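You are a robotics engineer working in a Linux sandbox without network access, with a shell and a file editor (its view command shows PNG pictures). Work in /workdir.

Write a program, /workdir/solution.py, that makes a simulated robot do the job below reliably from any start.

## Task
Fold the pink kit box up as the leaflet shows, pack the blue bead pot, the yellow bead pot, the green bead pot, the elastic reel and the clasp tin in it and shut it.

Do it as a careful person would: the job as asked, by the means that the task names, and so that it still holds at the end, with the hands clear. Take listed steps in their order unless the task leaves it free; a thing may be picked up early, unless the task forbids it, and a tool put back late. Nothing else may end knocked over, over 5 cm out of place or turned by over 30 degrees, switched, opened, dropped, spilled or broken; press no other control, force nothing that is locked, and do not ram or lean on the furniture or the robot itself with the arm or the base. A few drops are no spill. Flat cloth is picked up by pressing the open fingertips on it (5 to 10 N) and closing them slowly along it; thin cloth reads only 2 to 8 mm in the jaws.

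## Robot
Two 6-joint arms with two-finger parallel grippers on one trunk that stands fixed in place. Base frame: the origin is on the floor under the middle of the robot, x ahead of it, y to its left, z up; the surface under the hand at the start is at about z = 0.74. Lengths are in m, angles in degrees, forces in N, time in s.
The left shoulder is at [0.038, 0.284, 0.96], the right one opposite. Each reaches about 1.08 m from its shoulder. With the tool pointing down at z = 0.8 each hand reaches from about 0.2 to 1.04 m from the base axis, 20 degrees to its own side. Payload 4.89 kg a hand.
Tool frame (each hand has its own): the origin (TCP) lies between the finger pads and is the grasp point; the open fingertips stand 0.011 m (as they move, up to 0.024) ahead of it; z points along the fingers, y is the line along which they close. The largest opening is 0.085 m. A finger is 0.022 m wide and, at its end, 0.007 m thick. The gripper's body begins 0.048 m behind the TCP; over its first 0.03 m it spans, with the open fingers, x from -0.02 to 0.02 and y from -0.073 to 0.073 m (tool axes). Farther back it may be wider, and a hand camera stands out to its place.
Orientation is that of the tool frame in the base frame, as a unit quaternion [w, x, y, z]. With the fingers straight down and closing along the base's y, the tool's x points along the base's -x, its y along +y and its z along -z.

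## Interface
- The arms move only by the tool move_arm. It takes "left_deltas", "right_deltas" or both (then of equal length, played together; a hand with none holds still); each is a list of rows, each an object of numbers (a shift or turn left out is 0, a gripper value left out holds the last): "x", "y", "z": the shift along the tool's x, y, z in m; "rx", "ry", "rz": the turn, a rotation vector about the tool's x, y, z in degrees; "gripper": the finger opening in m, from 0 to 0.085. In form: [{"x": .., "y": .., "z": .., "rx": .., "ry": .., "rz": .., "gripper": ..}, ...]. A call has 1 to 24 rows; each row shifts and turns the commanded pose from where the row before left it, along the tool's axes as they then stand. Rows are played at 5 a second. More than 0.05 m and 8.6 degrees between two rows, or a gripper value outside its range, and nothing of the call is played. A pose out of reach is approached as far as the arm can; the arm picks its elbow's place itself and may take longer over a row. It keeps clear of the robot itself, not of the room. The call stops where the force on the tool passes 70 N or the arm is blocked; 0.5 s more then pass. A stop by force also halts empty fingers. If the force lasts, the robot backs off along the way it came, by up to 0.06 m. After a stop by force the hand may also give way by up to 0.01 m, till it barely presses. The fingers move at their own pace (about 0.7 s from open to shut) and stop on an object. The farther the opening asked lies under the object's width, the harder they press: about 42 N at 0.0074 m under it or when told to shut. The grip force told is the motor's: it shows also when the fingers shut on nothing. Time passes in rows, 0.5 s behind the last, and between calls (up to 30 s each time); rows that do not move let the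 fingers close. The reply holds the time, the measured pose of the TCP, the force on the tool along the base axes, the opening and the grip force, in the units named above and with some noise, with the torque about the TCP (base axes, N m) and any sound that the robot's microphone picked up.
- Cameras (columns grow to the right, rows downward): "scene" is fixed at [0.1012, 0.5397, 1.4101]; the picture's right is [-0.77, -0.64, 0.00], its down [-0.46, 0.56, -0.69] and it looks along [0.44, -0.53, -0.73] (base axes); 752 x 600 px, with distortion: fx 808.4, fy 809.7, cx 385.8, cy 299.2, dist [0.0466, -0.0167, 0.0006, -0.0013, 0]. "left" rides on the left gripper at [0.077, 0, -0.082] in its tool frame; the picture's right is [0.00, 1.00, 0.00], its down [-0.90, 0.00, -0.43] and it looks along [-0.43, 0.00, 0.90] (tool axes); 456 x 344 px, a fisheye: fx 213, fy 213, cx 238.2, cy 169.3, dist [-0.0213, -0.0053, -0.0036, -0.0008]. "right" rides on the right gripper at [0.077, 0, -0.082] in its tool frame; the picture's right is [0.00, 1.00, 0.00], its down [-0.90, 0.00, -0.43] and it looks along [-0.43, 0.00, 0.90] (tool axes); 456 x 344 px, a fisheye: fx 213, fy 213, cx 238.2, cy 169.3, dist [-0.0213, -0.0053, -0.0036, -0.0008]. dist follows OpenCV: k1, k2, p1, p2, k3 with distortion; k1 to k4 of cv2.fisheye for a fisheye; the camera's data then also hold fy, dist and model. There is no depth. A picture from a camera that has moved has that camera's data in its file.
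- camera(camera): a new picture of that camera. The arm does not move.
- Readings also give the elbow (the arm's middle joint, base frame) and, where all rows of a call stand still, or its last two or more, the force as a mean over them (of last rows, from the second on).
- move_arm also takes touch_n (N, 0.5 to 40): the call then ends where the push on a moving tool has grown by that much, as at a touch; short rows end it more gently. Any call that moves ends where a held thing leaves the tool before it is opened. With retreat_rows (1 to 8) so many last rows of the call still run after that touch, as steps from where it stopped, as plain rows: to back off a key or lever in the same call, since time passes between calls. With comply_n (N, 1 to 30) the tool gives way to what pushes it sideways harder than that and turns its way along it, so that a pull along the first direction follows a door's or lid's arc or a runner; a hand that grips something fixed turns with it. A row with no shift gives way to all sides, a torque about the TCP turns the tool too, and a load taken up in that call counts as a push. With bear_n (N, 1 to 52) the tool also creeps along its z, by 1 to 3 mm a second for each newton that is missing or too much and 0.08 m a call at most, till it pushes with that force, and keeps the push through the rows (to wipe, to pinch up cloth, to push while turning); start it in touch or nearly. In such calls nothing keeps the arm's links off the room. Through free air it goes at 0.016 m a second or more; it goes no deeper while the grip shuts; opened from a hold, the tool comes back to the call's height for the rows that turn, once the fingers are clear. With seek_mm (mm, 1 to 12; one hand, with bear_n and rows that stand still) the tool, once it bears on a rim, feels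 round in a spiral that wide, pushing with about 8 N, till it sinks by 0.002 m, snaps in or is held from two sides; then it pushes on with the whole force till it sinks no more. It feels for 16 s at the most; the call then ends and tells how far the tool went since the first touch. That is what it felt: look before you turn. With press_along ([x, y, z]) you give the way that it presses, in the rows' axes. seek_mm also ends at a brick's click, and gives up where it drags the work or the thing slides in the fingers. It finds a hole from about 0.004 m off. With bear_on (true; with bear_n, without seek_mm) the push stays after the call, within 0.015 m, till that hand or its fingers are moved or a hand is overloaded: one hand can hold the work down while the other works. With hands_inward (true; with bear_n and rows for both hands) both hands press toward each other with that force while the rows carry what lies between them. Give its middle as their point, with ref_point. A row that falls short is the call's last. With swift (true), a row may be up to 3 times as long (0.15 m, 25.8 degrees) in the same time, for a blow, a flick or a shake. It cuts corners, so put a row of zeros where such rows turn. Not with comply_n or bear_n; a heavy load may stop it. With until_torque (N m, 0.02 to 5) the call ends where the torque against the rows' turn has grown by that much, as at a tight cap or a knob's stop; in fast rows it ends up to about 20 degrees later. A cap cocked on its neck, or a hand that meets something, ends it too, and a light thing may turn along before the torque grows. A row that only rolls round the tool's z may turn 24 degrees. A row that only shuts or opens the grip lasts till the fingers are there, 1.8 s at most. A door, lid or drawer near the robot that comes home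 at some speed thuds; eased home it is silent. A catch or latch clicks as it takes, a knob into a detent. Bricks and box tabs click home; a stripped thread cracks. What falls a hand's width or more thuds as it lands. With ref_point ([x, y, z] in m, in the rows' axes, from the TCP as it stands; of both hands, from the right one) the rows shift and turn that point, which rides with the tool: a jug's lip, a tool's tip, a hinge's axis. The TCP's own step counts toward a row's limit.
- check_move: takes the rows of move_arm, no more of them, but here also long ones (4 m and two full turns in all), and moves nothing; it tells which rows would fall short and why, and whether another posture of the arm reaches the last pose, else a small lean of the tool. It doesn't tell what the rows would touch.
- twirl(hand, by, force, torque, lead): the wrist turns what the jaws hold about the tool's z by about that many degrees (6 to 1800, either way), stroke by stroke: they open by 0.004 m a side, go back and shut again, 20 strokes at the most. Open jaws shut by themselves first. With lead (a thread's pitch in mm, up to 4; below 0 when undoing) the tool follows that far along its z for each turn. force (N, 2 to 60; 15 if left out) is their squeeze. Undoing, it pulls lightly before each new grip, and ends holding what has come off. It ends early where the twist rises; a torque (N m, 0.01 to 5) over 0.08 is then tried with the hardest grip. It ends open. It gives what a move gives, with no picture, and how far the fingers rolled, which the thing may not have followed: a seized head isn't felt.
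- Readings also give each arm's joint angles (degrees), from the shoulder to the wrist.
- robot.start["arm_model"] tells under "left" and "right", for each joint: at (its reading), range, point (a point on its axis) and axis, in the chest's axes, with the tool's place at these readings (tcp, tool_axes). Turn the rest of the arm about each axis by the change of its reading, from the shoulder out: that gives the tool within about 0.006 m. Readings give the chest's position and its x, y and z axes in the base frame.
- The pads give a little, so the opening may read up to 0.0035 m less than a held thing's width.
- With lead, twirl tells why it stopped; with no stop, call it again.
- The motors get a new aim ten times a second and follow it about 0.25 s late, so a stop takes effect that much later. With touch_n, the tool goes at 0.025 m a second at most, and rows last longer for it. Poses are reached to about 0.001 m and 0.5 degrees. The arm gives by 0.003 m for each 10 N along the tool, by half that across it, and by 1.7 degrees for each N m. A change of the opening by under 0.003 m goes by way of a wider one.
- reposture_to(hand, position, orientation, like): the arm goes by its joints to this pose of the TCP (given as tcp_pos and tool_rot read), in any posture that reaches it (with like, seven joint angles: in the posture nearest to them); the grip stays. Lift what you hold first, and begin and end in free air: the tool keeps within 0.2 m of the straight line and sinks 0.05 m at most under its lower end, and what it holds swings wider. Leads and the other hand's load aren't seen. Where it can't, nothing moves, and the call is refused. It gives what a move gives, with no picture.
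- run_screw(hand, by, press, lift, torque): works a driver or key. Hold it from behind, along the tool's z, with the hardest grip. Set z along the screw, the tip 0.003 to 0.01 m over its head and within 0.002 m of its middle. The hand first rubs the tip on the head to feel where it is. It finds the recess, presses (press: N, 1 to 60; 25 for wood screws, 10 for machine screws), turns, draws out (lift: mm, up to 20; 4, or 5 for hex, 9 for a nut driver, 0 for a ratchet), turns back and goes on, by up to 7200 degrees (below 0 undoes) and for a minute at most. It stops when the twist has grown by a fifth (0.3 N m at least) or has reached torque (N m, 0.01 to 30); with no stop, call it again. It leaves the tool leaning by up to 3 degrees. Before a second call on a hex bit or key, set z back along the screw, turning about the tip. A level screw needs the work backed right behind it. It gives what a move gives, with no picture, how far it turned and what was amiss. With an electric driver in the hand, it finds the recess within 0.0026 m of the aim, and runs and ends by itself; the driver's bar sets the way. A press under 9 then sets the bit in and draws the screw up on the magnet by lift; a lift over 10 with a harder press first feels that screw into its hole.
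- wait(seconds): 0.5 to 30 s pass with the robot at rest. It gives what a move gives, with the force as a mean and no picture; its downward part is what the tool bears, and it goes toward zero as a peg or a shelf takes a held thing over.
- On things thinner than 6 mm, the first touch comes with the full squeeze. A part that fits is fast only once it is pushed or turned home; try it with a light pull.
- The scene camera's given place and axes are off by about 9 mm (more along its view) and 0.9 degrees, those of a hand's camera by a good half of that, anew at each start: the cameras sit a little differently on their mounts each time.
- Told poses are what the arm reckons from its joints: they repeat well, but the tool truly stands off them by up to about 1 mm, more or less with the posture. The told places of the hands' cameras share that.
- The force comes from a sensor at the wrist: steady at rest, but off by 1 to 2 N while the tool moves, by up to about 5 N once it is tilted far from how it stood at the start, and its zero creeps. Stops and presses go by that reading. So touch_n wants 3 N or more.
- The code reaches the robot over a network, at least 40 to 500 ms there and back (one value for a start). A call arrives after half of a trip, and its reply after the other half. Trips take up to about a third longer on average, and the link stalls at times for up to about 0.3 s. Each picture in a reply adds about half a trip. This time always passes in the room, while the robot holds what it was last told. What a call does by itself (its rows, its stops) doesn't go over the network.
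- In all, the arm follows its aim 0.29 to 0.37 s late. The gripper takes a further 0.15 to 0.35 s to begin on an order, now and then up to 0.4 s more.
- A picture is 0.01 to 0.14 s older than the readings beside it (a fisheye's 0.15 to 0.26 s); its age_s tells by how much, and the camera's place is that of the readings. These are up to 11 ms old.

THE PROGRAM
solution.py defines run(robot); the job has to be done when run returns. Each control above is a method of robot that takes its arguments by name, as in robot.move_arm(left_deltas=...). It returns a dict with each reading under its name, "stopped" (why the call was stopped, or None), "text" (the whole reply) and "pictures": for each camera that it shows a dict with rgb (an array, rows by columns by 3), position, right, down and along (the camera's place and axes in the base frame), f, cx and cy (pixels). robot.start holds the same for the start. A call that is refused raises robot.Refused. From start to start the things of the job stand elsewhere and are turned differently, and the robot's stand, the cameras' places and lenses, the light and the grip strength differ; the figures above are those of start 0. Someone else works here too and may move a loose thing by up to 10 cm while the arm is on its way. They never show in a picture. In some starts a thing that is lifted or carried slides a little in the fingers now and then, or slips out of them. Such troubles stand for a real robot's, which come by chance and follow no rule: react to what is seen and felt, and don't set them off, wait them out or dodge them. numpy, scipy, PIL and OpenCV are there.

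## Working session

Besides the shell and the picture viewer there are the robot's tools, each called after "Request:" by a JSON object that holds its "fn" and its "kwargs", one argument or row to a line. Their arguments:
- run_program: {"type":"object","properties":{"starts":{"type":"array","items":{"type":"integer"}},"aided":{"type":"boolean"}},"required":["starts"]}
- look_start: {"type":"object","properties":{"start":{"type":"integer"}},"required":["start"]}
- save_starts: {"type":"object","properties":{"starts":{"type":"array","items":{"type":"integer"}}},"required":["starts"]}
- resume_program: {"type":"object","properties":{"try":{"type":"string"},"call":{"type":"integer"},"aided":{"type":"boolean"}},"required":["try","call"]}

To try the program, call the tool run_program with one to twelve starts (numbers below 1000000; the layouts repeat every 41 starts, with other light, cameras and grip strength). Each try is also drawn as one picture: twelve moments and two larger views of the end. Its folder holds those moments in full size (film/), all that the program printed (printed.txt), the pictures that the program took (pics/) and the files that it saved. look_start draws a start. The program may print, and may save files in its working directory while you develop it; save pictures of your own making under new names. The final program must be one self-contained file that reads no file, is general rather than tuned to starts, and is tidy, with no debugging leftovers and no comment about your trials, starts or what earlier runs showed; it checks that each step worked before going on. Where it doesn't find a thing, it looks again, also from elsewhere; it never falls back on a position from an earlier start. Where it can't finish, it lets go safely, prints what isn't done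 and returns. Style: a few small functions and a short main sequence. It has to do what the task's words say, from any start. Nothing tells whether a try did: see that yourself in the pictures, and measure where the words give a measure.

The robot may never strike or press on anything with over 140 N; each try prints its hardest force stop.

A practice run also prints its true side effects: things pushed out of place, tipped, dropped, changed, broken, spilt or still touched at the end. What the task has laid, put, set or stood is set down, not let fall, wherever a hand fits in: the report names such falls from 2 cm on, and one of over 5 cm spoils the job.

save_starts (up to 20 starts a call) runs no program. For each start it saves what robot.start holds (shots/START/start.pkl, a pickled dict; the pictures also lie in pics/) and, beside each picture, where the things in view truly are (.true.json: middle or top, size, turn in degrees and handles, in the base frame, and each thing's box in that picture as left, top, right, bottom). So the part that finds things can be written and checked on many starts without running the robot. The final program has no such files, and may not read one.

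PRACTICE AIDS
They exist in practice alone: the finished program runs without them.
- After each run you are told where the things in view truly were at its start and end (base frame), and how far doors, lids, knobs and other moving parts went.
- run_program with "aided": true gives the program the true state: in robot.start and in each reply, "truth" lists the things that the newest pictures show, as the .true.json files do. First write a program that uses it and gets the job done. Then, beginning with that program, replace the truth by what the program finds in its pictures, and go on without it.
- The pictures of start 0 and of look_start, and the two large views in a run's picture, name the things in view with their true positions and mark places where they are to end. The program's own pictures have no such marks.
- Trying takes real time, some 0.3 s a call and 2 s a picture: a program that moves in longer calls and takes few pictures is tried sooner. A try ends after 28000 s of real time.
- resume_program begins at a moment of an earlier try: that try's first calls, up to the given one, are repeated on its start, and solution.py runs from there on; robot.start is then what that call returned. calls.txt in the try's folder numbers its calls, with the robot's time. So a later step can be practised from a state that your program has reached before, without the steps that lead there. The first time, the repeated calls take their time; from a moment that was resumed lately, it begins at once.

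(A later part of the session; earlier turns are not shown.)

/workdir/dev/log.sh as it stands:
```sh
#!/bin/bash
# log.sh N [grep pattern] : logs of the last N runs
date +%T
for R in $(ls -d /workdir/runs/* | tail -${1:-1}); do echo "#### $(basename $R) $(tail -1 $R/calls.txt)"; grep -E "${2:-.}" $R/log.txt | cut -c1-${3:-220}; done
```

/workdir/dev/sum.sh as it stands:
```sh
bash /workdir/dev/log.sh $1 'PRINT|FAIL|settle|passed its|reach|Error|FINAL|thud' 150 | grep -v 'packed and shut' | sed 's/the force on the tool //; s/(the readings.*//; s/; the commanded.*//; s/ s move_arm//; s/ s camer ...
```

```bash
cd /workdir && bash dev/sum.sh 12 2>&1 | cut -c1-260 | tail -40; cat dev/mk.py; ls dev dev/src; ls runs 2>/dev/null | tail -5; ls
```

```text
FINAL fw90 wt83 iw96 bw87 lid92 flap87 rs90 rw89 rfe90 rbe89 ls90 lw89 lfe90 lbe89
FINAL 317 b-0,5,11 b-39,5,11 b48,6,11 c-0,50,11 e-1,-40,11
#### 068_start53 285 685.9
FINAL fw90 wt82 iw97 bw36 lid92 flap87 rs90 rw89 rfe90 rbe88 ls90 lw93 lfe90 lbe89
FINAL 281 b-42,4,11 b2,2,11 b45,3,11 c2,47,11 e1,-46,11
#### 068_start54 317 744.8
  219 settle 3.3 -> [ 1.2 -0.1 -0.3] [-1.   3.1 -0.1]
FINAL fw90 wt82 iw97 bw36 lid92 flap87 rs90 rw90 rfe90 rbe88 ls90 lw91 lfe90 lbe89
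FINAL 314 b-1,7,11 b-41,7,11 b41,6,11 c-0,47,11 e-2,-41,11
#### 068_start58 295 678.2
  141 settle 3.2 -> [-0.4  0.1 -1.2] [-2.5 -1.6  1.1]
  186 settle 3.2 -> [ 1.7  0.2 -0.4] [ 2.4  2.2 -0.2]
  [257] ['begin', 'travel'] heard: thud | stopped in row 14 (left hand): the held thing left the tool
PRINT clasp tin packed: the clasp tin has slipped out
FINAL fw90 wt84 iw95 bw27 lid93 flap87 rs90 rw88 rfe90 rbe88 ls90 lw91 lfe90 lbe89
FINAL 292 b-42,2,11 b2,1,11 b44,1,11 c-3,47,11 e-0,-44,11
#### 068_start59 301 697.3
FINAL fw90 wt82 iw97 bw36 lid93 flap87 rs90 rw88 rfe90 rbe88 ls90 lw93 lfe90 lbe89
FINAL 298 b-41,7,11 b2,5,11 b46,8,11 c0,49,11 e-0,-39,11
#### 068_start63 287 729.9
  206 settle 3.2 -> [ 1.7  2.7 -0.2]
FINAL fw90 wt82 iw98 bw37 lid92 flap87 rs90 rw90 rfe90 rbe88 ls90 lw90 lfe90 lbe89
FINAL 283 b-42,5,11 b2,4,11 b45,6,11 c1,50,11 e1,-42,11
#### 068_start82 341 772.1
  153 settle 3.1 -> [ 2.9 -0.8 -0.3] [-2.1 -0.6 -0.4]
PRINT yellow bead pot packed: the yellow bead pot does not come down where it should
PRINT yellow bead pot packed: the yellow bead pot does not come down where it should
FINAL fw90 wt83 iw96 bw88 lid93 flap87 rs90 rw92 rfe90 rbe88 ls90 lw90 lfe90 lbe89
FINAL 338 b-43,2,11 b4,4,11 b43,2,11 c-2,45,11 e-2,-44,11
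#### 068_start85 313 736.9
PRINT left wing in: the left wing rests at 120 degrees
PRINT blue bead pot packed: the fingers missed the blue bead pot
FINAL fw90 wt82 iw97 bw35 lid93 flap87 rs90 rw90 rfe90 rbe88 ls90 lw93 lfe90 lbe89
FINAL 309 b-41,8,11 b45,8,11 b5,8,11 c2,49,11 e2,-41,11
#### 068_start86 310 744.1
FINAL fw90 wt81 iw98 bw36 lid92 flap87 rs90 rw92 rfe90 rbe88 ls90 lw91 lfe90 lbe89
FINAL 306 b-42,4,11 b0,2,11 b44,5,11 c-1,46,11 e-0,-42,11
#### 068_start97 300 719.5
FINAL fw90 wt82 iw97 bw36 lid92 flap87 rs90 rw90 rfe90 rbe89 ls90 lw92 lfe90 lbe89
FINAL 297 b-1,4,11 b-40,5,11 b44,5,11 c0,49,11 e-1,-41,11
"""mk.py [until=GOAL] [from=GOAL run=NNN] [final=1] [X=python]"""
import sys,glob,base64,pickle,zlib,os
a=dict(x.split('=',1) for x in sys.argv[1:])
src='\n\n'.join(open(f).read().strip('\n')+'\n' for f in sorted(glob.glob('/workdir/dev/src/*.py')))
if not a.get('final'):
    src=src.replace("        if total > ","        COST[0] = total\n        if total > ")
    state='';call=0
    if 'from' in a:
        R=glob.glob('/workdir/runs/%s'%a['run'])[0]
        raw=open('%s/state_%s.pk'%(R,a['from'].replace(' ','_')),'rb').read();state=base64.b64encode(raw).decode()
        call=pickle.loads(zlib.decompress(raw))['call'];print('resume',os.path.basename(R),'call',call)
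    src+='\nUNTIL=%r;SKIP=[%r];CALL0=%d;STATE=%r\n'%(a.get('until'),a.get('from'),call,state)+open('/workdir/dev/dbg.py').read()
    if 'X' in a: src+='\n'+(open(a['X']).read() if os.path.exists(a['X']) else a['X'])+'\n'
open(a.get('out','/workdir/solution.py'),'w').write(src);compile(src,'s','exec')
dev:
cam.py
dbg.py
e.py
e27.py
e36.py
e39.py
gview.py
last.sh
lay.py
lib0.py
log.sh
m.png
m2.png
mk.py
mock.py
mockall.sh
mont.py
p1.py
rp.py
src
src_042
src_049
src_052
src_062
src_064
src_068
sum.sh
t_blob.py
t_it.py
t_items.py
t_looks.py
t_pose.py
t_see.py
t_spot.py
t_things.py
x_drop.py
x_rel.py
x_shut.py
x_tab.py

dev/src:
a_geo.py
b_see.py
c_arm.py
d_cell.py
e_steps.py
068_start63
068_start82
068_start85
068_start86
068_start97
dev
pics
runs
shots
solution.py
start0
```

```bash
cd /workdir && cat dev/src/e_steps.py
```

```text
# ---------------------------------------------------------------- getting ready

def look_round(cell, places, yaws):
    """Pictures from both hands, each over one of two places."""
    places, pictures = sorted(places, key=lambda place: -place[1]), []
    for yaw in yaws:
        cell.travel({hand: tool(place, yaw) for hand, place in zip(HANDS, places)}, dict.fromkeys(HANDS, 0))
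        pictures += [cell.picture(hand) for hand in HANDS]
    return pictures


def find_box(cell, mounts=()):
    """Searches the table for the box from high up; gives the pictures that show it."""
    angles, yaws = {}, np.arange(0, 360, 3)
    if cell.box:
        angles, yaws = cell.box.angles, yaws[cell.box.pose[:2, 0] @ (cos(yaws), sin(yaws)) > cos(50)]
    rough = search_box(angles, yaws, [cell.picture(hand) for hand in HANDS])
    for ahead in (0.5, 0.35, 0.65):
        middle = carry(rough.pose, (-0.05, 0.03, 0.3)) if rough else np.array([ahead, 0, TABLE + 0.3])
        middle[:2] = middle[:2].clip((0.35, -0.15), (0.7, 0.15))
        pictures = look_round(cell, (middle + 0.2 * Y, middle - 0.2 * Y), (110, 250, 180))
        rough = search_box(angles, yaws, pictures)
        box = rough and track_box(rough, pictures, cell.touched, mounts)
        if box:
            cell.box = box
            return pictures
    raise Trouble('the box is not to be seen')


def find_box_again(cell):
    try:
        cell.look(*HANDS, loose=cell.touched)
    except Trouble:
        cell.note_things(find_box(cell))


def survey(cell):
    """Finds the blank, calibrates the hand cameras on it and maps the table."""
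    mounts = list(cell.mounts.values())
    pictures = find_box(cell, mounts)
    pictures += look_round(cell, carry(cell.box.pose, [(0, -0.1, 0.13), (0, 0.2, 0.13)]), (180,))
    box = track_box(cell.box, pictures, mounts=mounts)
    if not box:
        raise Trouble('the blank has moved')
    cell.box, cell.ground = box, Ground(box, pictures)
    cell.note_things(pictures)
    find_things(cell, THINGS)


def find_things(cell, names):
    """Looks from one place after another until these things have been seen."""
    for yaw, ahead in product((180, 120, 240), (0.55, 0.72, 0.38)):
        if not all(name in cell.things for name in names):
            cell.note_things(look_round(cell, [(ahead, y, TABLE + 0.26) for y in (0.2, -0.2)], [yaw]))


def best_move(cell, borne, free, turns):
    """The (x, y, turn) of the box that best puts `borne` on the table and `free` in the clear."""
    box, ground = cell.box, cell.ground
    moves = np.array(list(product(np.arange(-12, 13) / 100, np.arange(-20, 13) / 100, turns)))

    def moved(points, share=1.0):
        (x, y, yaw), (u, v, _) = share * moves.T[..., None], np.transpose(points)
        x, y = x + u * cos(yaw) - v * sin(yaw), y + u * sin(yaw) + v * cos(yaw)
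        return carry(box.pose, np.stack([x, y, 0 * x], axis=-1))[..., :2]

    def room(places):
        gaps = [norm(places - pose[:2, 3]) - 0.025 for pose in cell.things.values()]
        return np.min([ground.read(ground.room, places), places[..., 0] - 0.15, *gaps], axis=(0, 2))

    outline = np.vstack(list(Box(shift(), box.angles).outlines().values()))[::3]
    swept = np.min([room(moved(outline, share)) for share in (0.25, 0.5, 0.75, 1)], axis=0)
    effort = (2 + norm(moves * (20, 20, 0.08)) + crowding(swept + 0.005)) * moves.any(axis=1)
    places = moved(free)
    away = norm(abs(places) - ARM_ROOT[:2])
    reach = np.min([away - 0.28, 0.84 - away, places[..., 0] - 0.185], axis=(0, 2))
    inland = ground.read(ground.inland, moved(borne)).min(axis=1)
    return moves[(crowding(np.array([inland, room(places), reach])).sum(axis=0) + effort).argmin()]


def make_room(cell, borne, free):
    """Slides the box to where the next folds can be made: by its front wall, or under a fingertip."""
    walled = cell.box.angles['inner wall'] > 45
    x, y, yaw = best_move(cell, borne, free, range(-20, 21, 5) if walled else [0])
    if not (x or y or yaw):
        return
    slide = [shift(x * share, y * share) @ turn(Z, yaw * share) for share in (0, 0, 0.25, 0.5, 0.75, 1, 1)]
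    start = tool((0, -0.078, 0.028)) if walled else tool((0, 0.025, 0.005), 0, (0, -3))
    job = cell.begin([start, shift(z=0.05) @ slide[-1] @ start], IN_PLACE, gap=0.035 * walled, touched=FRONT)
    cell.look(job.hand)
    job.land(start)
    if walled:
        job.grip(0)
    job.move([pose @ shift(z=-0.006 * (not walled)) @ start for pose in slide], step=0.008)
    if walled:
        job.grip(0.035)
    cell.box.pose = cell.box.pose @ slide[-1]
    cell.lift(job.hand)
    cell.look(*HANDS)


# ---------------------------------------------------------------- folding

IN_PLACE = [(shift(), spin) for spin in HALF_TURNS]
FRONT = ('front wall', 'wall top', 'inner wall', 'left front ear', 'right front ear')
COVER = ('back wall', 'lid', 'flap', 'left wing', 'right wing')
ON_FRONT_WALL = np.array([tool((0, -0.0828, 0.053), yaw, (3, -lean))
                          for yaw in range(-135, -44, 15) for lean in (10, 18, 26)])


def finger(x, z, lean=0):
    """A shut hand in a crease's frame, with the near edge of its tip at x and z.

    It is canted a little, so that the tip never drags flat over the table.
    """
    return tool((x, 0, z), 0, (lean, 3), at=(-0.011, 0, TIP))


def at_crease(name, offsets=(0,)):
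    return [(PANELS[name].crease @ shift(y=y), spin) for y in offsets for spin in HALF_TURNS]


def measure(cell, guesses):
    """Looks at which angles these creases rest."""
    cell.box = cell.box.bent(guesses)
    cell.look(*HANDS, loose=list(guesses))
    return cell.box.angles


def confirm(cell, angles, slack=25, about=()):
    """Looks whether creases rest at these `angles`; others are only guessed to be `about` so."""
    seen = measure(cell, {**angles, **dict(about)})
    for name, angle in angles.items():
        if abs(seen[name] - angle) > slack:
            raise Trouble(f'the {name} rests at {seen[name]:.0f} degrees')
    cell.box = cell.box.bent(angles)


def pry_up(job, reach):
    """Lifts a flat panel by its edge: once to loosen it, then till it stands."""
    outside = finger(reach + 0.011, 0.003)
    stand = [finger((reach - 0.007) * cos(a), reach * (sin(a) - 0.23)) for a in range(15, 61, 5)]
    for bite, z in ((0.009, -0.0007), (0.01, -0.0007), (0.012, -0.001)):
        loosen = [finger(reach * cos(a) - bite, reach * sin(a) + z) for a in range(0, 37, 3)]
        job.move([finger(reach + 0.004, z), *loosen], step=0.003)
        job.move([finger(reach + 0.009, 0.4 * reach), outside, outside], step=0.008)
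        if job.push([finger(reach + 0.002, 0.001)] + stand + [finger(-0.008, 0.72 * reach)], step=0.005) > 1.8:
            return
        job.move([finger(reach + 0.011, 0.8 * reach), outside, outside], step=0.008)
    raise Trouble('the card does not come up')


def fold_up(cell, name, overbend, dwell, rest):
    """Bends a side, a wing or the flap so far over that it springs back to `rest`."""
    crease, reach = PANELS[name].crease, PANELS[name].reach
    bend = [finger(0.73 * reach * cos(a) - 0.002, 0.73 * reach * sin(a)) for a in np.linspace(60, overbend, 9)]
    job = cell.begin_held([finger(reach + 0.011, 0.003), bend[3], bend[-1]], at_crease(name, (0, -0.02, 0.02)),
                          cell.holds(carry(crease, grid([-0.11], (-0.03, 0, 0.03)))),
                          touched=[name], stages=[{name: 90}, {name: overbend}])
    if cell.box.angles[name] < 50:
        pry_up(job, reach)
    else:
        job.move([finger(reach, 0.6 * reach)] + bend[:4], step=0.008)
    job.move(bend[4:])
    if dwell:
        cell.arms.wait(dwell)
    job.move(bend[::-1] + [finger(0.8 * reach, 0.7 * reach)], step=0.01)
    cell.lift(*HANDS)
    confirm(cell, {name: rest}, about={ear: -17 for ear, panel in PANELS.items() if panel.parent == name})


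def fold_ear(cell, side, end):
    """Sweeps an ear round into the box, then nudges its side upright again."""
    name, sx, sy = f'{side} {end} ear', SIDES[side], 1 if end == 'back' else -1

    def orbit(angle, radius=0.046, z=0.011):
        place = sx * (0.08 - radius * sin(angle)), sy * (0.078 + radius * cos(angle)), z
        lean = sx * np.interp(angle, (-38, -5, 20, 90), (0, 12, 12, 0)), sy * np.interp(angle, (-20, 45), (0, 10))
        return tool(place, 90, lean)

    def nudge(x, z=0.035):
        return tool((sx * x, sy * 0.055, z), 90, (0, sy * 6))

    sweep = [orbit(a) for a in np.linspace(-20, 149, 16)]
    job = cell.begin_held([orbit(-38, 0.054), orbit(0), orbit(45), orbit(90), sweep[-1], nudge(0.087), nudge(0.112)],
                          [(shift(), turn(Z, spin)) for spin in range(0, 360, 30)],
                          cell.holds(grid((-0.025, 0, 0.025), [-sy * 0.035])), touched=[f'{side} side', name])
    job.move(sweep)
    job.move(sweep[:5:-1] + [orbit(45, z=HOVER)])
    if end == 'front':
        job.move([nudge(0.112, 0.075)] * 2 + [nudge(0.112)] * 2 + [nudge(0.1)] + [nudge(0.087)] * 6
                 + [nudge(0.095), nudge(0.11), nudge(0.11, HOVER)], step=0.03)
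    confirm(cell, {f'{side} side': 86, name: 88})


def lift_front(cell):
    """Kinks the front strip's end up, gets a finger under it, stands it up and curls it over."""
    outside = finger(0.1155, 0.003)
    kink = [finger(0.05 + np.interp(a, (0, 12), (0.05, 0.0475)) * cos(a), 0.051 * sin(a) - 0.0005)
            for a in range(0, 46, 3)]
    stand = [finger((0.101 - 0.011 * sin(a)) * cos(a), (0.101 - 0.011 * sin(a)) * sin(a) + 0.001)
             for a in (*range(0, 30, 3), *range(30, 91, 6))]
    curl = [finger(-0.021 * sin(a), 0.052 + 0.019 * cos(a)) for a in range(0, 81, 10)]
    curl += [finger(-0.055, 0.052), finger(-0.052, 0.03)]
    job = cell.begin_held([outside, stand[12], stand[-1], curl[-1]], at_crease('front wall'),
                          cell.holds([(0, 0.045, 0)]), touched=FRONT)
    job.move([finger(0.109, -0.0005), *kink], step=0.003)
    job.move([finger(0.112, 0.022), outside, outside], step=0.006)
    job.move(stand, step=0.012)
    job.move(curl, step=0.007)
    job.move([finger(-0.052, 0.06), finger(0.02, 0.11), finger(0.08, 0.12)], step=0.012)
    if measure(cell, {'front wall': 48, 'wall top': 48, 'inner wall': 20})['front wall'] < 20:
        raise Trouble('the front wall has not come up')


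def roll_front(cell):
    """Rolls the inner wall over the front ears and clicks its tabs into the floor."""
    gap = 0.045

    def jaws(y, z, lean=0, side=-1):
        """An open hand across the front wall, with its outer or its inner fingertip at y and z."""
        return tool((0, y, z), 0, (0, lean), at=(0, -side * gap / 2, 0.0212))

    wall = [jaws(-0.185, 0.047, -12), jaws(-0.125, 0.033, -30), jaws(-0.11, 0.033, -30), jaws(-0.084, 0.043, -30)]
    over = [jaws(-0.084, 0.043, lean) for lean in range(-25, 1, 5)]
    seat = [jaws(y, z, 3, 1) for y, z in ((-.054, .005), (-.062, .005), *[(-.083, .012)] * 3, (-.083, .004))]
    astride = jaws(-0.1, 0.018)
    job = cell.begin_held([*wall, over[-1], seat[0]], IN_PLACE, cell.holds([(0, 0.045, 0)]), 0.016,
                          gap=gap, touched=FRONT)
    job.move(wall, step=0.008)
    job.move(over)
    job.move([jaws(-0.086, 0.03), astride], step=0.004)
    for _ in range(3):
        job.move(seat, step=0.003)
        job.move([astride], step=0.006)
        if cell.arms.clicks >= 2:
            break
    cell.lift(job.hand)
    cell.box = cell.box.bent(dict(zip(FRONT, (89.5, 82, 97, 90, 90))))
    if cell.arms.clicks < 2:
        confirm(cell, {'front wall': 89.5}, slack=15)


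def crease_back_wall(cell):
    """Lifts the cover by its flap, so that a finger fits under it afterwards."""
    def pinch(angle, z=0.018):
        pull, lean = 0.002 * min(angle / 10, 1), 14 + angle / 6
        return PANELS['back wall'].folded(angle) @ tool((0, 0.2846 + z * sin(lean) + pull, z * cos(lean)), 0, (0, lean))

    job = cell.begin_held([pinch(max(cell.box.angles['back wall'], 0)), pinch(48)], IN_PLACE, ON_FRONT_WALL, 0.007,
                          gap=0.04, touched=COVER)
    if not 0.0007 < job.grip(0) < 0.008:
        raise Trouble('the fingers missed the flap')
    job.move([pinch(a) for a in (*np.linspace(max(cell.box.angles['back wall'], 3), 48, 11), *[48] * 12)])
    job.move([pinch(a) for a in range(45, 19, -5)])
    job.grip(0.04)
    job.move([pinch(20, 0.07), shift(z=0.03) @ pinch(20, 0.07)])
    if measure(cell, {'back wall': 14, 'lid': 0, 'flap': 72})['back wall'] < 6:
        raise Trouble('the back wall has fallen flat again')


def hook(angle):
    """A finger under the far end of the lid, with the cover raised by this angle."""
    return finger(0.18 * cos(angle), 0.18 * sin(angle), np.interp(angle, (15, 80), (32, 10)))


def swing_cover_up(cell, then=(), stages=()):
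    """Hooks a finger under the lid and stands the back wall upright."""
    swing = [hook(a) for a in np.linspace(np.clip(cell.box.angles['back wall'] - 20, 5.5, 30), 90, 20)]
    job = cell.begin_held([shift(0.05) @ swing[0], swing[10], swing[-1], *then],
                          at_crease('back wall', (0, -0.03, 0.03)), ON_FRONT_WALL, 0.007,
                          touched=COVER, stages=stages)
    job.move(swing[:1], step=0.008)
    job.move(swing)
    return job


def raise_back_wall(cell):
    job = swing_cover_up(cell)
    cell.arms.wait(10)
    job.move([hook(a) for a in range(85, 29, -5)] + [shift(0.05) @ hook(30)])
    confirm(cell, {'back wall': 37, 'lid': 0})


def shut(cell):
    """Lowers the lid, tucks its flap behind the front wall and presses it home."""
    def on_lid(angle):
        return finger(0.002 * sin(angle) - 0.11 * cos(angle), 0.051 + 0.11 * sin(angle) + 0.002 * cos(angle),
                      np.clip(angle, 0, 15))

    job = swing_cover_up(cell, [on_lid(43), on_lid(13)], [{'back wall': 90, 'lid': 47}])
    cell.box = cell.box.bent({'back wall': 45, 'lid': 15})      # where the cover would spring back to
    job.move([on_lid(a) for a in (85, 75, 65, 57, 50, 43)], step=0.012, touch_n=10)
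    stand = shift(z=0.01) @ np.linalg.inv(cell.box.pose) @ cell.arms.aim[cell.holder]
    tucker, cell.holder = Job(cell, cell.holder, shift(), stand), None
    tucker.move([shift(0, -0.008, 0.004)] * 2 + [shift(y=-0.045)], step=0.017)
    job.move([on_lid(a) for a in (37, 32, 27, 21)], step=0.007, touch_n=10)
    tucker.move([shift(y=0.004)], step=0.005)
    if job.push([on_lid(12)], step=0.004) > 9:
        raise Trouble('the flap has caught on the front wall')
    cell.arms.move({tucker.hand: tucker.path([shift(y=-0.025), shift(0, -0.07, 0.06)])}, step=0.03)
    if job.push([on_lid(-1)], step=0.003) > 12:
        raise Trouble('something keeps the lid from going down')
    cell.arms.wait(10)
    job.move([shift(z=0.025) @ on_lid(-1)], step=0.003)
    cell.lift(*HANDS, height=0.15)
    cell.box = cell.box.bent({'back wall': 88, 'flap': 87})
    if measure(cell, {'lid': 92})['lid'] < 80:
        raise Trouble('the lid has sprung open')


# ---------------------------------------------------------------- packing

def grasp(width, z=0.002):
    """The hand on a thing that stands at the origin."""
    return tool((0, 0, z), at=(0, 0, np.interp(width, (0.02, 0.04, 0.06), (0.0237, 0.0219, 0.0185))))


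def lower(job, pose):
    """Lowers the hand till it bears on something; gives how far above the pose that is."""
    arms, (down,) = job.cell.arms, job.path([pose])
    job.move([shift(z=0.025) @ pose] * 3, step=0.03)
    arms.settle([job.hand])
    arms.move({job.hand: [down]}, step=0.003, touch_n=4)
    return (arms.pose(job.hand) - down)[2, 3]


def free_places(cell, depth):
    """Where the next thing may go: the middle, else beside it, before or behind it, or anywhere."""
    middle = shift(0, 0.004, CARD)
    choices = [[middle @ turn(Z, yaw) for yaw in (0, 45, 90, 135)]]
    choices += [[middle @ turn(Z, yaw) @ shift(0.025 + depth / 2) for yaw in pair]
                for pair in ((0, 180), (90, 270))]
    choices += [[shift(*step) @ place for step in grid(*[np.arange(-2, 3) * 0.021] * 2)
                 for place in choices[0]]]
    for places in choices:
        for pose in cell.packed.values():
            places = [place for place in places if norm((place - pose)[:2, 3]) > 0.022 + depth / 2]
        if places:
            return [place @ half for place in places for half in HALF_TURNS]
    raise Trouble('no place in the box is free')


def reach_for(cell, name, places):
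    """Brings an open hand over the thing, in a grasp that suits one of the `places`."""
    width = THINGS[name][0]
    yaws = range(0, 360, 180 if name == 'clasp tin' else 20)
    tilts = [shift(z=-0.011 * abs(sin(tilt))) @ turn(Y, tilt, 0.022 * Z) for tilt in (0, -20, 20, -38, 38)]
    placings = [cell.paths([grasp(width)], product(places, [tilt])) for tilt in tilts]
    obstacles = cell.obstacles([name])
    later = {hand: [cell.rate(hand, paths, width, obstacles)[0].min() for paths in placings] * len(yaws)
             for hand in HANDS}
    planned = None
    for _ in range(4):
        find_things(cell, [name])
        if name not in cell.things:
            raise Trouble(f'the {name} is not to be seen')
        before, planned = planned, cell.things.pop(name)
        frame = np.linalg.inv(cell.box.pose) @ planned
        ways = [(frame @ turn(Z, yaw), tilt) for yaw in yaws for tilt in tilts]
        job = cell.begin([grasp(width)], ways, gap=width + 0.022, hands=later)
        seen = cell.note_things([cell.picture(job.hand)]).get(name, before)
        if seen is not None and norm((seen - planned)[:3, 3]) < 0.012:
            break
    else:
        raise Trouble(f'the {name} is not where it seemed to be')
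    twist = np.degrees(np.arctan(planned[:3, 1] @ seen[:3, 0] / (planned[:3, 0] @ seen[:3, 0] + 1e-9)))
    job.frame = np.linalg.inv(cell.box.pose) @ shift(*(seen - planned)[:3, 3]) @ cell.box.pose @ job.frame
    job.frame = job.frame @ turn(Z, twist * (name == 'clasp tin'))
    cell.things.pop(name, None)
    return job


def draw_out(cell, frame):
    """Draws a thing that the jaws cannot get round into the open; gives its new frame."""
    moves, shares = grid(*[np.arange(-5, 6) / 100] * 2), np.array([[0.25], [0.5], [0.75], [1]])
    places = carry(cell.box.pose @ frame, shares[..., None] * moves)[..., :2]
    room = np.minimum(cKDTree(cell.obstacles().data[:, :2]).query(places)[0],
                      cell.ground.read(cell.ground.inland, places))
    move = shift(*moves[(room + 0.05 * (1 - shares)).min(axis=0).argmax()])
    tops = pressing([Z * (THING_HEIGHT - 0.003)], (10, 20, 30))
    job = cell.begin([shift(), move], [(frame, top) for top in tops])
    press = shift(z=lower(job, shift()) - 0.0015)
    job.move([press] * 2 + [move @ press] * 3, step=0.005)
    return frame @ move


def take(job, name):
    """Grips the thing round its side, or by its faces if it lies on edge; gives the opening."""
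    job.land(grasp(THINGS[name][0]))
    for width in (THINGS[name][0], THING_HEIGHT):
        held = job.grip(width - 0.012)
        if abs(held + 0.001 - width) < 0.005:
            return held
    raise Trouble(f'the fingers missed the {name}')


def bring(cell, name, fetch, places):
    """Carries the thing to one of the places and gives that; failing that, takes it back."""
    def slipped():
        return cell.arms.opening(hand) < held - 0.006

    hand, width, held = fetch.hand, THINGS[name][0], take(fetch, name)
    back = lifted(cell.arms.aim[hand])
    try:
        ways = [(place, fetch.spin) for place in places]
        job = cell.begin([grasp(width)], ways, gap=cell.arms.gap[hand], hands={hand: 0})
        cell.look(hand)
        if lower(job, grasp(width, 0)) > 0.012 or slipped():
            raise Trouble(f'the {name} does not come down where it should')
    except Trouble:
        if slipped():
            raise Trouble(f'the {name} has slipped out') from None
        cell.lift(hand)
        cell.travel({hand: back})
        lower(fetch, grasp(width, 0))
        raise
    job.grip(held + 0.008)
    cell.lift(hand)
    picture = cell.picture(hand)
    top = carry(cell.box.pose @ job.frame, grid(*[(-0.008, 0, 0.008)] * 2) + Z * THING_HEIGHT)
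    if sample(picture.pink, picture.pixels(top)[None]).mean() > 0.7:
        raise Trouble(f'the {name} is not in its place')
    return job.frame


def pack(cell, name):
    """Puts the thing in the box; one that has fallen in among the others stays there."""
    width, depth = THINGS[name]
    places = free_places(cell, depth)
    fetch = reach_for(cell, name, places)
    if len(cell.failed) > 3 or cell.fits(fetch, grasp(width)):
        place = bring(cell, name, fetch, places)
    else:
        place = draw_out(cell, fetch.frame)
    if abs(place[:2, 3]).max() > 0.07:
        cell.things[name] = cell.box.pose @ place
        raise Trouble(f'the {name} first had to be drawn into the open')
    cell.things.pop(name, None)
    cell.packed[name] = place


# ---------------------------------------------------------------- the job

def steps():
    """The job in order, as (what it achieves, the room it needs, function, arguments)."""
    floor = [*grid((-0.05, 0.05), (-0.05, 0.06)), (0, -0.09, 0), (0, 0.13, 0)]
    yield 'blank found', None, survey, ()
    room = floor, [*grid((-0.155, 0.155), [0]), *grid((-0.135, 0.135), (-0.14, 0.14))]
    for side in SIDES:
        yield f'{side} side up', room, fold_up, (f'{side} side', 152, 15, 88)
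    for end, side in product(('back', 'front'), SIDES):
        yield f'{side} {end} ear in', room, fold_ear, (side, end)
    yield 'front wall up', (floor, grid((-0.02, 0.02), (-0.21, -0.24))), lift_front, ()
    yield 'inner wall rolled over', None, roll_front, ()
    room = [*floor, *grid((-0.04, 0.04), [0.2])], grid((-0.145, 0.145), [0.22])
    for side in SIDES:
        yield f'{side} wing in', room, fold_up, (f'{side} wing', 150, 15, 90)
    room = [*floor, (0, 0.18, 0)], grid([0], (-0.12, 0.36, 0.465))
    yield 'flap in', room, fold_up, ('flap', 141, 0, 74)
    yield 'back wall creased', None, crease_back_wall, ()
    yield 'back wall up', room, raise_back_wall, ()
    for name in THINGS:
        yield f'{name} packed', None, pack, (name,)
    yield 'lid shut', (floor, grid([0], (-0.12, 0.33))), shut, ()


def let_go(cell):
    """Opens any hand that grips something and lifts both hands clear."""
    arms = cell.arms
    for hand in HANDS:
        if arms.opening(hand) > arms.gap[hand] + 0.0007:
            arms.move({hand: [arms.aim[hand]]}, gaps={hand: np.clip(arms.opening(hand) + 0.012, 0.045, 0.085)})
    cell.lift(*HANDS, height=0.22)


def park(cell):
    cell.lift(*HANDS)
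    cell.travel({hand: parked(hand) for hand in HANDS})


def attempt(cell, goal, room, step, arguments):
    """Does a step, taking a fresh look and trying again where it goes wrong."""
    cell.failed = []
    for tries in range(6):
        try:
            if tries and cell.ground:
                find_box_again(cell)
            if room:
                make_room(cell, *room)
            step(cell, *arguments)
            return True
        except (Trouble, cell.arms.robot.Refused) as trouble:
            print(f'{goal}: {trouble}')
            cell.failed.append(cell.job)
            let_go(cell)
    return False


def run(robot):
    cell = Cell(robot)
    to_do = list(steps())
    while to_do and attempt(cell, *to_do[0]):
        del to_do[0]
    attempt(cell, 'hands clear', None, park, ())
    print('Not done: ' + ', '.join(goal for goal, *_ in to_do) if to_do else 'The box is packed and shut.')
```

```bash
cd /workdir && grep -n -B12 -A6 "does not come down" runs/068_start82/log.txt | cut -c1-220 | head -80; ls runs/068_start82 | head -40
```

```text
65-  215 look err[-1.5  0.2  0.2] moved[-1.7  0.6  0.3] bw=35/? lid=-1/2
66-== blue bead pot packed  call 215 t 528 real 679
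67-  217 choose left spin 0 at [-9.5 -7.8] | other tip [-4.7 34.4 13.3] lean [-2. 23.] yaw 76 | cost 5.6 (0.1s)
68-  222 choose left spin 0 at [0.  0.4] | other tip [-4.7 34.4 13.3] lean [-2. 23.] yaw 76 | cost 1.5 (0.0s)
69-  225 look err[-1.5  0.3 -0.8]
70-  [227] ['bring', 'lower'] stopped in row 9 (left hand): the force on the tool changed by as much as was asked; the commanded pose now lies on the row's line, as far along as the tool got
71-== yellow bead pot packed  call 230 t 553 real 702
72-  230 choose left spin 0 at [-15.2  11.6] | other tip [-4.9 34.2 13.2] lean [-2. 23.] yaw 76 | cost 6.4 (0.0s)
73-  235 choose left spin 0 at [-4.3  0.4] | other tip [-4.9 34.2 13.2] lean [-2. 23.] yaw 76 | cost 6.3 (0.0s)
74-  238 look err[-1.5  0.3 -0.8] bw=37/37
75-  [240] ['bring', 'lower'] stopped in row 6 (left hand): the force on the tool changed by as much as was asked; the commanded pose now lies on the row's line, as far along as the tool got
76-  [244] ['bring', 'lower'] stopped in row 7 (left hand): the force on the tool changed by as much as was asked; the commanded pose now lies on the row's line, as far along as the tool got
77:PRINT yellow bead pot packed: the yellow bead pot does not come down where it should
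78-  248 look err[-1.5 -0.1 -0.3]
79-  248 choose left spin 0 at [-15.1  11.4] | other tip [-6.2 38.2 23.3] lean [-2. 19.] yaw 66 | cost 6.4 (0.0s)
80-  253 choose left spin 0 at [4.3 0.4] | other tip [-6.2 38.2 23.3] lean [-2. 19.] yaw 66 | cost 6.2 (0.0s)
81-  256 look err[-1.5 -0.1 -0.3]
82-  [258] ['bring', 'lower'] stopped in row 7 (left hand): the force on the tool changed by as much as was asked; the commanded pose now lies on the row's line, as far along as the tool got
83-  [262] ['bring', 'lower'] stopped in row 7 (left hand): the force on the tool changed by as much as was asked; the commanded pose now lies on the row's line, as far along as the tool got
84:PRINT yellow bead pot packed: the yellow bead pot does not come down where it should
85-  266 look err[-2.  -1.7 -0.5] moved[-0.5 -1.6 -0.2]
86-  266 choose left spin 0 at [-15.   11.4] | other tip [-6.3 38.4 23.3] lean [-2. 19.] yaw 66 | cost 6.2 (0.1s)
87-  271 choose left spin 0 at [-4.3  0.4] | other tip [-6.3 38.4 23.3] lean [-2. 19.] yaw 66 | cost 14.1 (0.0s)
88-  274 look err[-2.  -1.7 -0.5]
89-  [276] ['bring', 'lower'] stopped in row 9 (left hand): the force on the tool changed by as much as was asked; the commanded pose now lies on the row's line, as far along as the tool got
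90-== green bead pot packed  call 279 t 634 real 778
calls.txt
film
film.png
log.txt
looks.pk
moves.txt
pics
printed.txt
solution.py
state_back_wall_creased.pk
state_back_wall_up.pk
state_blue_bead_pot_packed.pk
state_clasp_tin_packed.pk
state_elastic_reel_packed.pk
state_flap_in.pk
state_front_wall_up.pk
state_green_bead_pot_packed.pk
state_hands_clear.pk
state_inner_wall_rolled_over.pk
state_left_back_ear_in.pk
state_left_front_ear_in.pk
state_left_side_up.pk
state_left_wing_in.pk
state_lid_shut.pk
state_right_back_ear_in.pk
state_right_front_ear_in.pk
state_right_side_up.pk
state_right_wing_in.pk
state_yellow_bead_pot_packed.pk
```

```bash
cd /workdir && sed -n '225,280p' runs/068_start82/calls.txt | cut -c1-260; head -c 600 runs/068_start82/moves.txt; cat dev/src/c_arm.py
```

```text
225 544.6 s camera
226 547.2 s move_arm
227 549.9 s move_arm
228 551.5 s move_arm
229 553.1 s move_arm
230 553.2 s camera
231 557.6 s move_arm
232 557.8 s camera
233 559.7 s move_arm
234 561.5 s move_arm
235 563.1 s move_arm
236 564.7 s move_arm
237 567.0 s move_arm
238 567.2 s camera
239 569.9 s move_arm
240 571.8 s move_arm
241 573.2 s move_arm
242 575.6 s move_arm
243 577.4 s move_arm
244 579.4 s move_arm
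245 581.0 s move_arm
246 583.2 s move_arm
247 583.3 s camera
248 583.6 s camera
249 587.1 s move_arm
250 587.3 s camera
251 589.2 s move_arm
252 591.0 s move_arm
253 592.6 s move_arm
254 594.2 s move_arm
255 596.5 s move_arm
256 596.7 s camera
257 599.1 s move_arm
258 601.1 s move_arm
259 602.5 s move_arm
260 604.9 s move_arm
261 606.7 s move_arm
262 608.7 s move_arm
263 610.1 s move_arm
264 612.3 s move_arm
265 612.5 s camera
266 612.7 s camera
267 616.2 s move_arm
268 616.3 s camera
269 618.3 s move_arm
270 620.1 s move_arm
271 621.6 s move_arm
272 623.2 s move_arm
273 625.4 s move_arm
274 625.6 s camera
275 628.4 s move_arm
276 631.1 s move_arm
277 632.5 s move_arm
278 634.1 s move_arm
279 634.2 s camera
280 639.1 s move_arm
3 5.2 find_box>look_round>travel l18 F[ 0.8 -0.2  0. ] g0.0000 r18 F[ 0.1 -0.3  0.6] g0.0000
6 10.7 find_box>look_round>travel l21 F[ 0.6  0.  -0.2] g0.0000 r21 F[-0.7 -0.4  0.7] g0.0000
9 14.5 find_box>look_round>travel l12 F[ 1.1 -0.4  0.1] g0.0000 r12 F[ 0.2 -0.5  0. ] g0.0000
12 20.7 survey>look_round>travel l9 F[ 0.6 -0.2  0.2] g0.0000 r9 F[-0.4 -0.3  0.7] g0.0000
15 28.4 begin_held>begin>travel l8 F[ 1.1 -0.2 -0.2] g0.0000 r8 F[-1.  -0.8  0.9] g0.0000
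18 31.3 fold_up>begin_held>land l5 F[ 0.4  0.3 -0.2] g0.0000 r5 F[-0.4 -0.1  0.7] g0.0000
19 33.0 fold_up>begin_held>land l5 F[ 1.2 -0.5 -# ---------------------------------------------------------------- the arms

ARM_ROOT = np.array([0.06, 0.42, 0.96])


def arm_axes(hand, wrist, along):
    """For wrist centres and tool directions: the arm's root, its plane and its wrist axis."""
    side = HANDS[hand]
    root = ARM_ROOT * (1, side, 1)
    away = (wrist - root)[..., :2]
    pan = np.arctan2(away[..., 1], away[..., 0]) + side * np.arcsin(0.134 / norm(away).clip(0.14))
    ahead = np.stack([np.cos(pan), np.sin(pan), 0 * pan], axis=-1)
    outward = side * np.cross(Z, ahead)
    return root, ahead, outward, side * unit(np.cross(along, outward))


def wrist_of(poses):
    return poses[..., :3, 3] - 0.242 * poses[..., :3, 2]


def roll_of(hand, poses):
    """The angle of the last joint."""
    x, along = poses[..., :3, 0], poses[..., :3, 2]
    zero = -arm_axes(hand, wrist_of(poses), along)[3]
    return np.degrees(np.arctan2((np.cross(zero, x) * along).sum(-1), (zero * x).sum(-1)))


def between(hand, start, end, shares):
    """Poses on the way from start to end, with the last joint staying in its range."""
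    shares = np.asarray(shares)[:, None]
    poses = start + shares[..., None] * (end - start)
    along = poses[:, :3, 2] = unit(poses[:, :3, 2])
    zero = -arm_axes(hand, wrist_of(poses), along)[3]
    roll = (1 - shares) * roll_of(hand, start) + shares * roll_of(hand, end)
    poses[:, :3, 0] = cos(roll) * zero + sin(roll) * np.cross(along, zero)
    poses[:, :3, 1] = np.cross(along, poses[:, :3, 0])
    return poses


def rows_between(hand, start, ends):
    """How many rows the way to each end takes at travelling speed."""
    tilt = np.degrees(norm(ends[..., :3, 2] - start[:3, 2]))
    roll = roll_of(hand, ends) - roll_of(hand, start)
    return np.hypot(norm(ends[..., :3, 3] - start[:3, 3]) / 0.04, np.hypot(tilt, roll) / 7.5)


def hand_balls(gap):
    """The hand as balls (x, y, z, radius) in the tool frame."""
    balls = [(0, side * y, height, radius) for side in (-1, 1) for y, height, radius in (
        (gap / 2 + .001, .01, .01), (gap / 2 + .001, .028, .01), (.45 * gap + .016, .058, .017),
        (.2 * gap + .045, .082, .017), (.1 * gap + .04, .105, .018))]
    balls += [(0, 0, .085, .02), (0, 0, .125, .038), (0, 0, .165, .04), (0, 0, .215, .042),
              (.077, 0, .105, .021), (.055, 0, .13, .016), (-.045, 0, .14, .022)]
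    return np.array(balls) * (1, 1, -1, 1) + (0, 0, TIP, 0)


def arm_balls(hand, poses, gap):
    """Hand and arm as balls for each pose: centres, radii, and the reach to spare."""
    wrist = wrist_of(poses)
    root, ahead, outward, axis = arm_axes(hand, wrist, poses[..., :3, 2])
    bend = wrist - 0.1 * axis
    far, high = ((bend - root) * ahead).sum(-1), (bend - root)[..., 2]
    span = np.hypot(far, high)
    rise = np.arctan2(high, far) + np.arccos(((.425 ** 2 + span ** 2 - .392 ** 2) / (.85 * span)).clip(-1, 1))
    elbow = root + 0.425 * (np.cos(rise)[..., None] * ahead + np.sin(rise)[..., None] * Z)
    joints = [wrist, bend, bend + .127 * outward, elbow, elbow - .138 * outward, root - .138 * outward]
    own = hand_balls(gap)
    centres = [poses[..., :3, :3] @ ball[:3] + poses[..., :3, 3] for ball in own]
    radii = list(own[:, 3])
    for a, b, count, radius in zip(joints, joints[1:], (2, 3, 7, 2, 5), (.064, .064, .06, .07, .06)):
        centres += [a + (b - a) * k / count for k in range(count)]
        radii += [radius] * count
    from_trunk = poses[..., 0, 3] - 0.06 * (poses[..., 0, 2] + abs(poses[..., 0, 1])) - 0.185
    spare = np.min([(168 - abs(roll_of(hand, poses))) / 600, 0.8 - span, span - 0.16, far - 0.06, from_trunk], axis=0)
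    return np.stack(centres, axis=-2), np.array(radii), spare


def parked(hand):
    return tool((0.4, 0.42 * HANDS[hand], TABLE + 0.3), 180)


class Arms:
    """Moves the hands through poses in the base frame and keeps their readings."""

    def __init__(self, robot):
        self.robot, self.reading = robot, dict(robot.start)
        self.aim = {hand: self.pose(hand) for hand in HANDS}
        self.gap = dict.fromkeys(HANDS, 0.085)
        self.tare = dict.fromkeys(HANDS, 0.0)
        self.clicks = 0

    def pose(self, hand):
        pose = shift(*self.reading[f'{hand}_tcp_pos'])
        pose[:3, :3] = Rotation.from_quat(np.roll(self.reading[f'{hand}_tool_rot'], -1)).as_matrix()
        return pose

    def force(self, hand):
        return np.array(self.reading.get(f'{hand}_mean force') or self.reading[f'{hand}_wrist_force'])

    def load(self, hand):
        return norm(self.force(hand) - self.tare[hand])

    def opening(self, hand):
        return self.reading[f'{hand}_finger_gap']

    def miss(self, hands):
        return max(norm((self.pose(hand) - self.aim[hand])[:3, 3]) for hand in hands)

    def rows(self, paths, step):
        """Cuts paths of equally many poses into rows of at most `step` metres."""
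        rows, now = {hand: [] for hand in paths}, dict(self.aim)
        for poses in zip(*paths.values()):
            moves = [np.linalg.inv(now[hand]) @ pose for hand, pose in zip(paths, poses)]
            spins = [Rotation.from_matrix(move[:3, :3]).as_rotvec(degrees=True) for move in moves]
            count = 1 + int(max(max(norm(move[:3, 3]) for move in moves) / step, norm(spins).max() / 8.5))
            for hand, move, spin in zip(paths, moves, spins):
                for k in range(count):
                    values = *(move[:3, 3] @ turn(spin, k / count)[:3, :3]), *spin
                    rows[hand].append({key: float(value) / count for key, value
                                       in zip(('x', 'y', 'z', 'rx', 'ry', 'rz'), values)})
            now.update(zip(paths, poses))
        return rows

    def move(self, paths, step=0.049, gaps=(), **options):
        """Plays the paths together; gives False where the hands did not get to their ends."""
        rows = self.rows(paths, step)
        for hand, gap in dict(gaps).items():
            rows[hand][0]['gripper'] = self.gap[hand] = float(gap)
        short = False
        for first in range(0, len(next(iter(rows.values()))), 24):
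            chunk = {f'{hand}_deltas': own[first:first + 24] for hand, own in rows.items()}
            self.reading = self.robot.move_arm(**chunk, **options)
            self.clicks += self.reading['text'].count('click')
            short = short or 'out of reach' in self.reading['text']
            if self.reading['stopped']:
                self.aim_here(HANDS)
                return False
        self.aim.update({hand: path[-1] for hand, path in paths.items()})
        return not short or self.aim_here(paths) < 0.015

    def aim_here(self, hands):
        """Takes the hands' places for their aims; gives how far off those were."""
        miss = self.miss(hands)
        self.aim.update({hand: self.pose(hand) for hand in hands})
        return miss

    def follow(self, paths, **options):
        if not self.move(paths, **options):
            raise Trouble(self.reading['stopped'] or 'the arm does not reach that far')

    def settle(self, hands):
        """Zeroes the force of hands that rest in free air, and any drift of their aim."""
        if self.miss(hands) > 0.003:
            self.wait(1)
            self.aim_here(hands)
        self.tare.update({hand: self.force(hand) for hand in hands})

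    def land(self, poses):
        """Takes hands straight down to their poses, feeling their way over the last of it."""
        self.follow({hand: [shift(z=0.022) @ pose] * 3 for hand, pose in poses.items()}, step=0.03)
        self.settle(poses)
        self.follow({hand: [pose] for hand, pose in poses.items()}, step=0.005, touch_n=15)

    def wait(self, seconds):
        self.reading = self.robot.wait(seconds=seconds)
```

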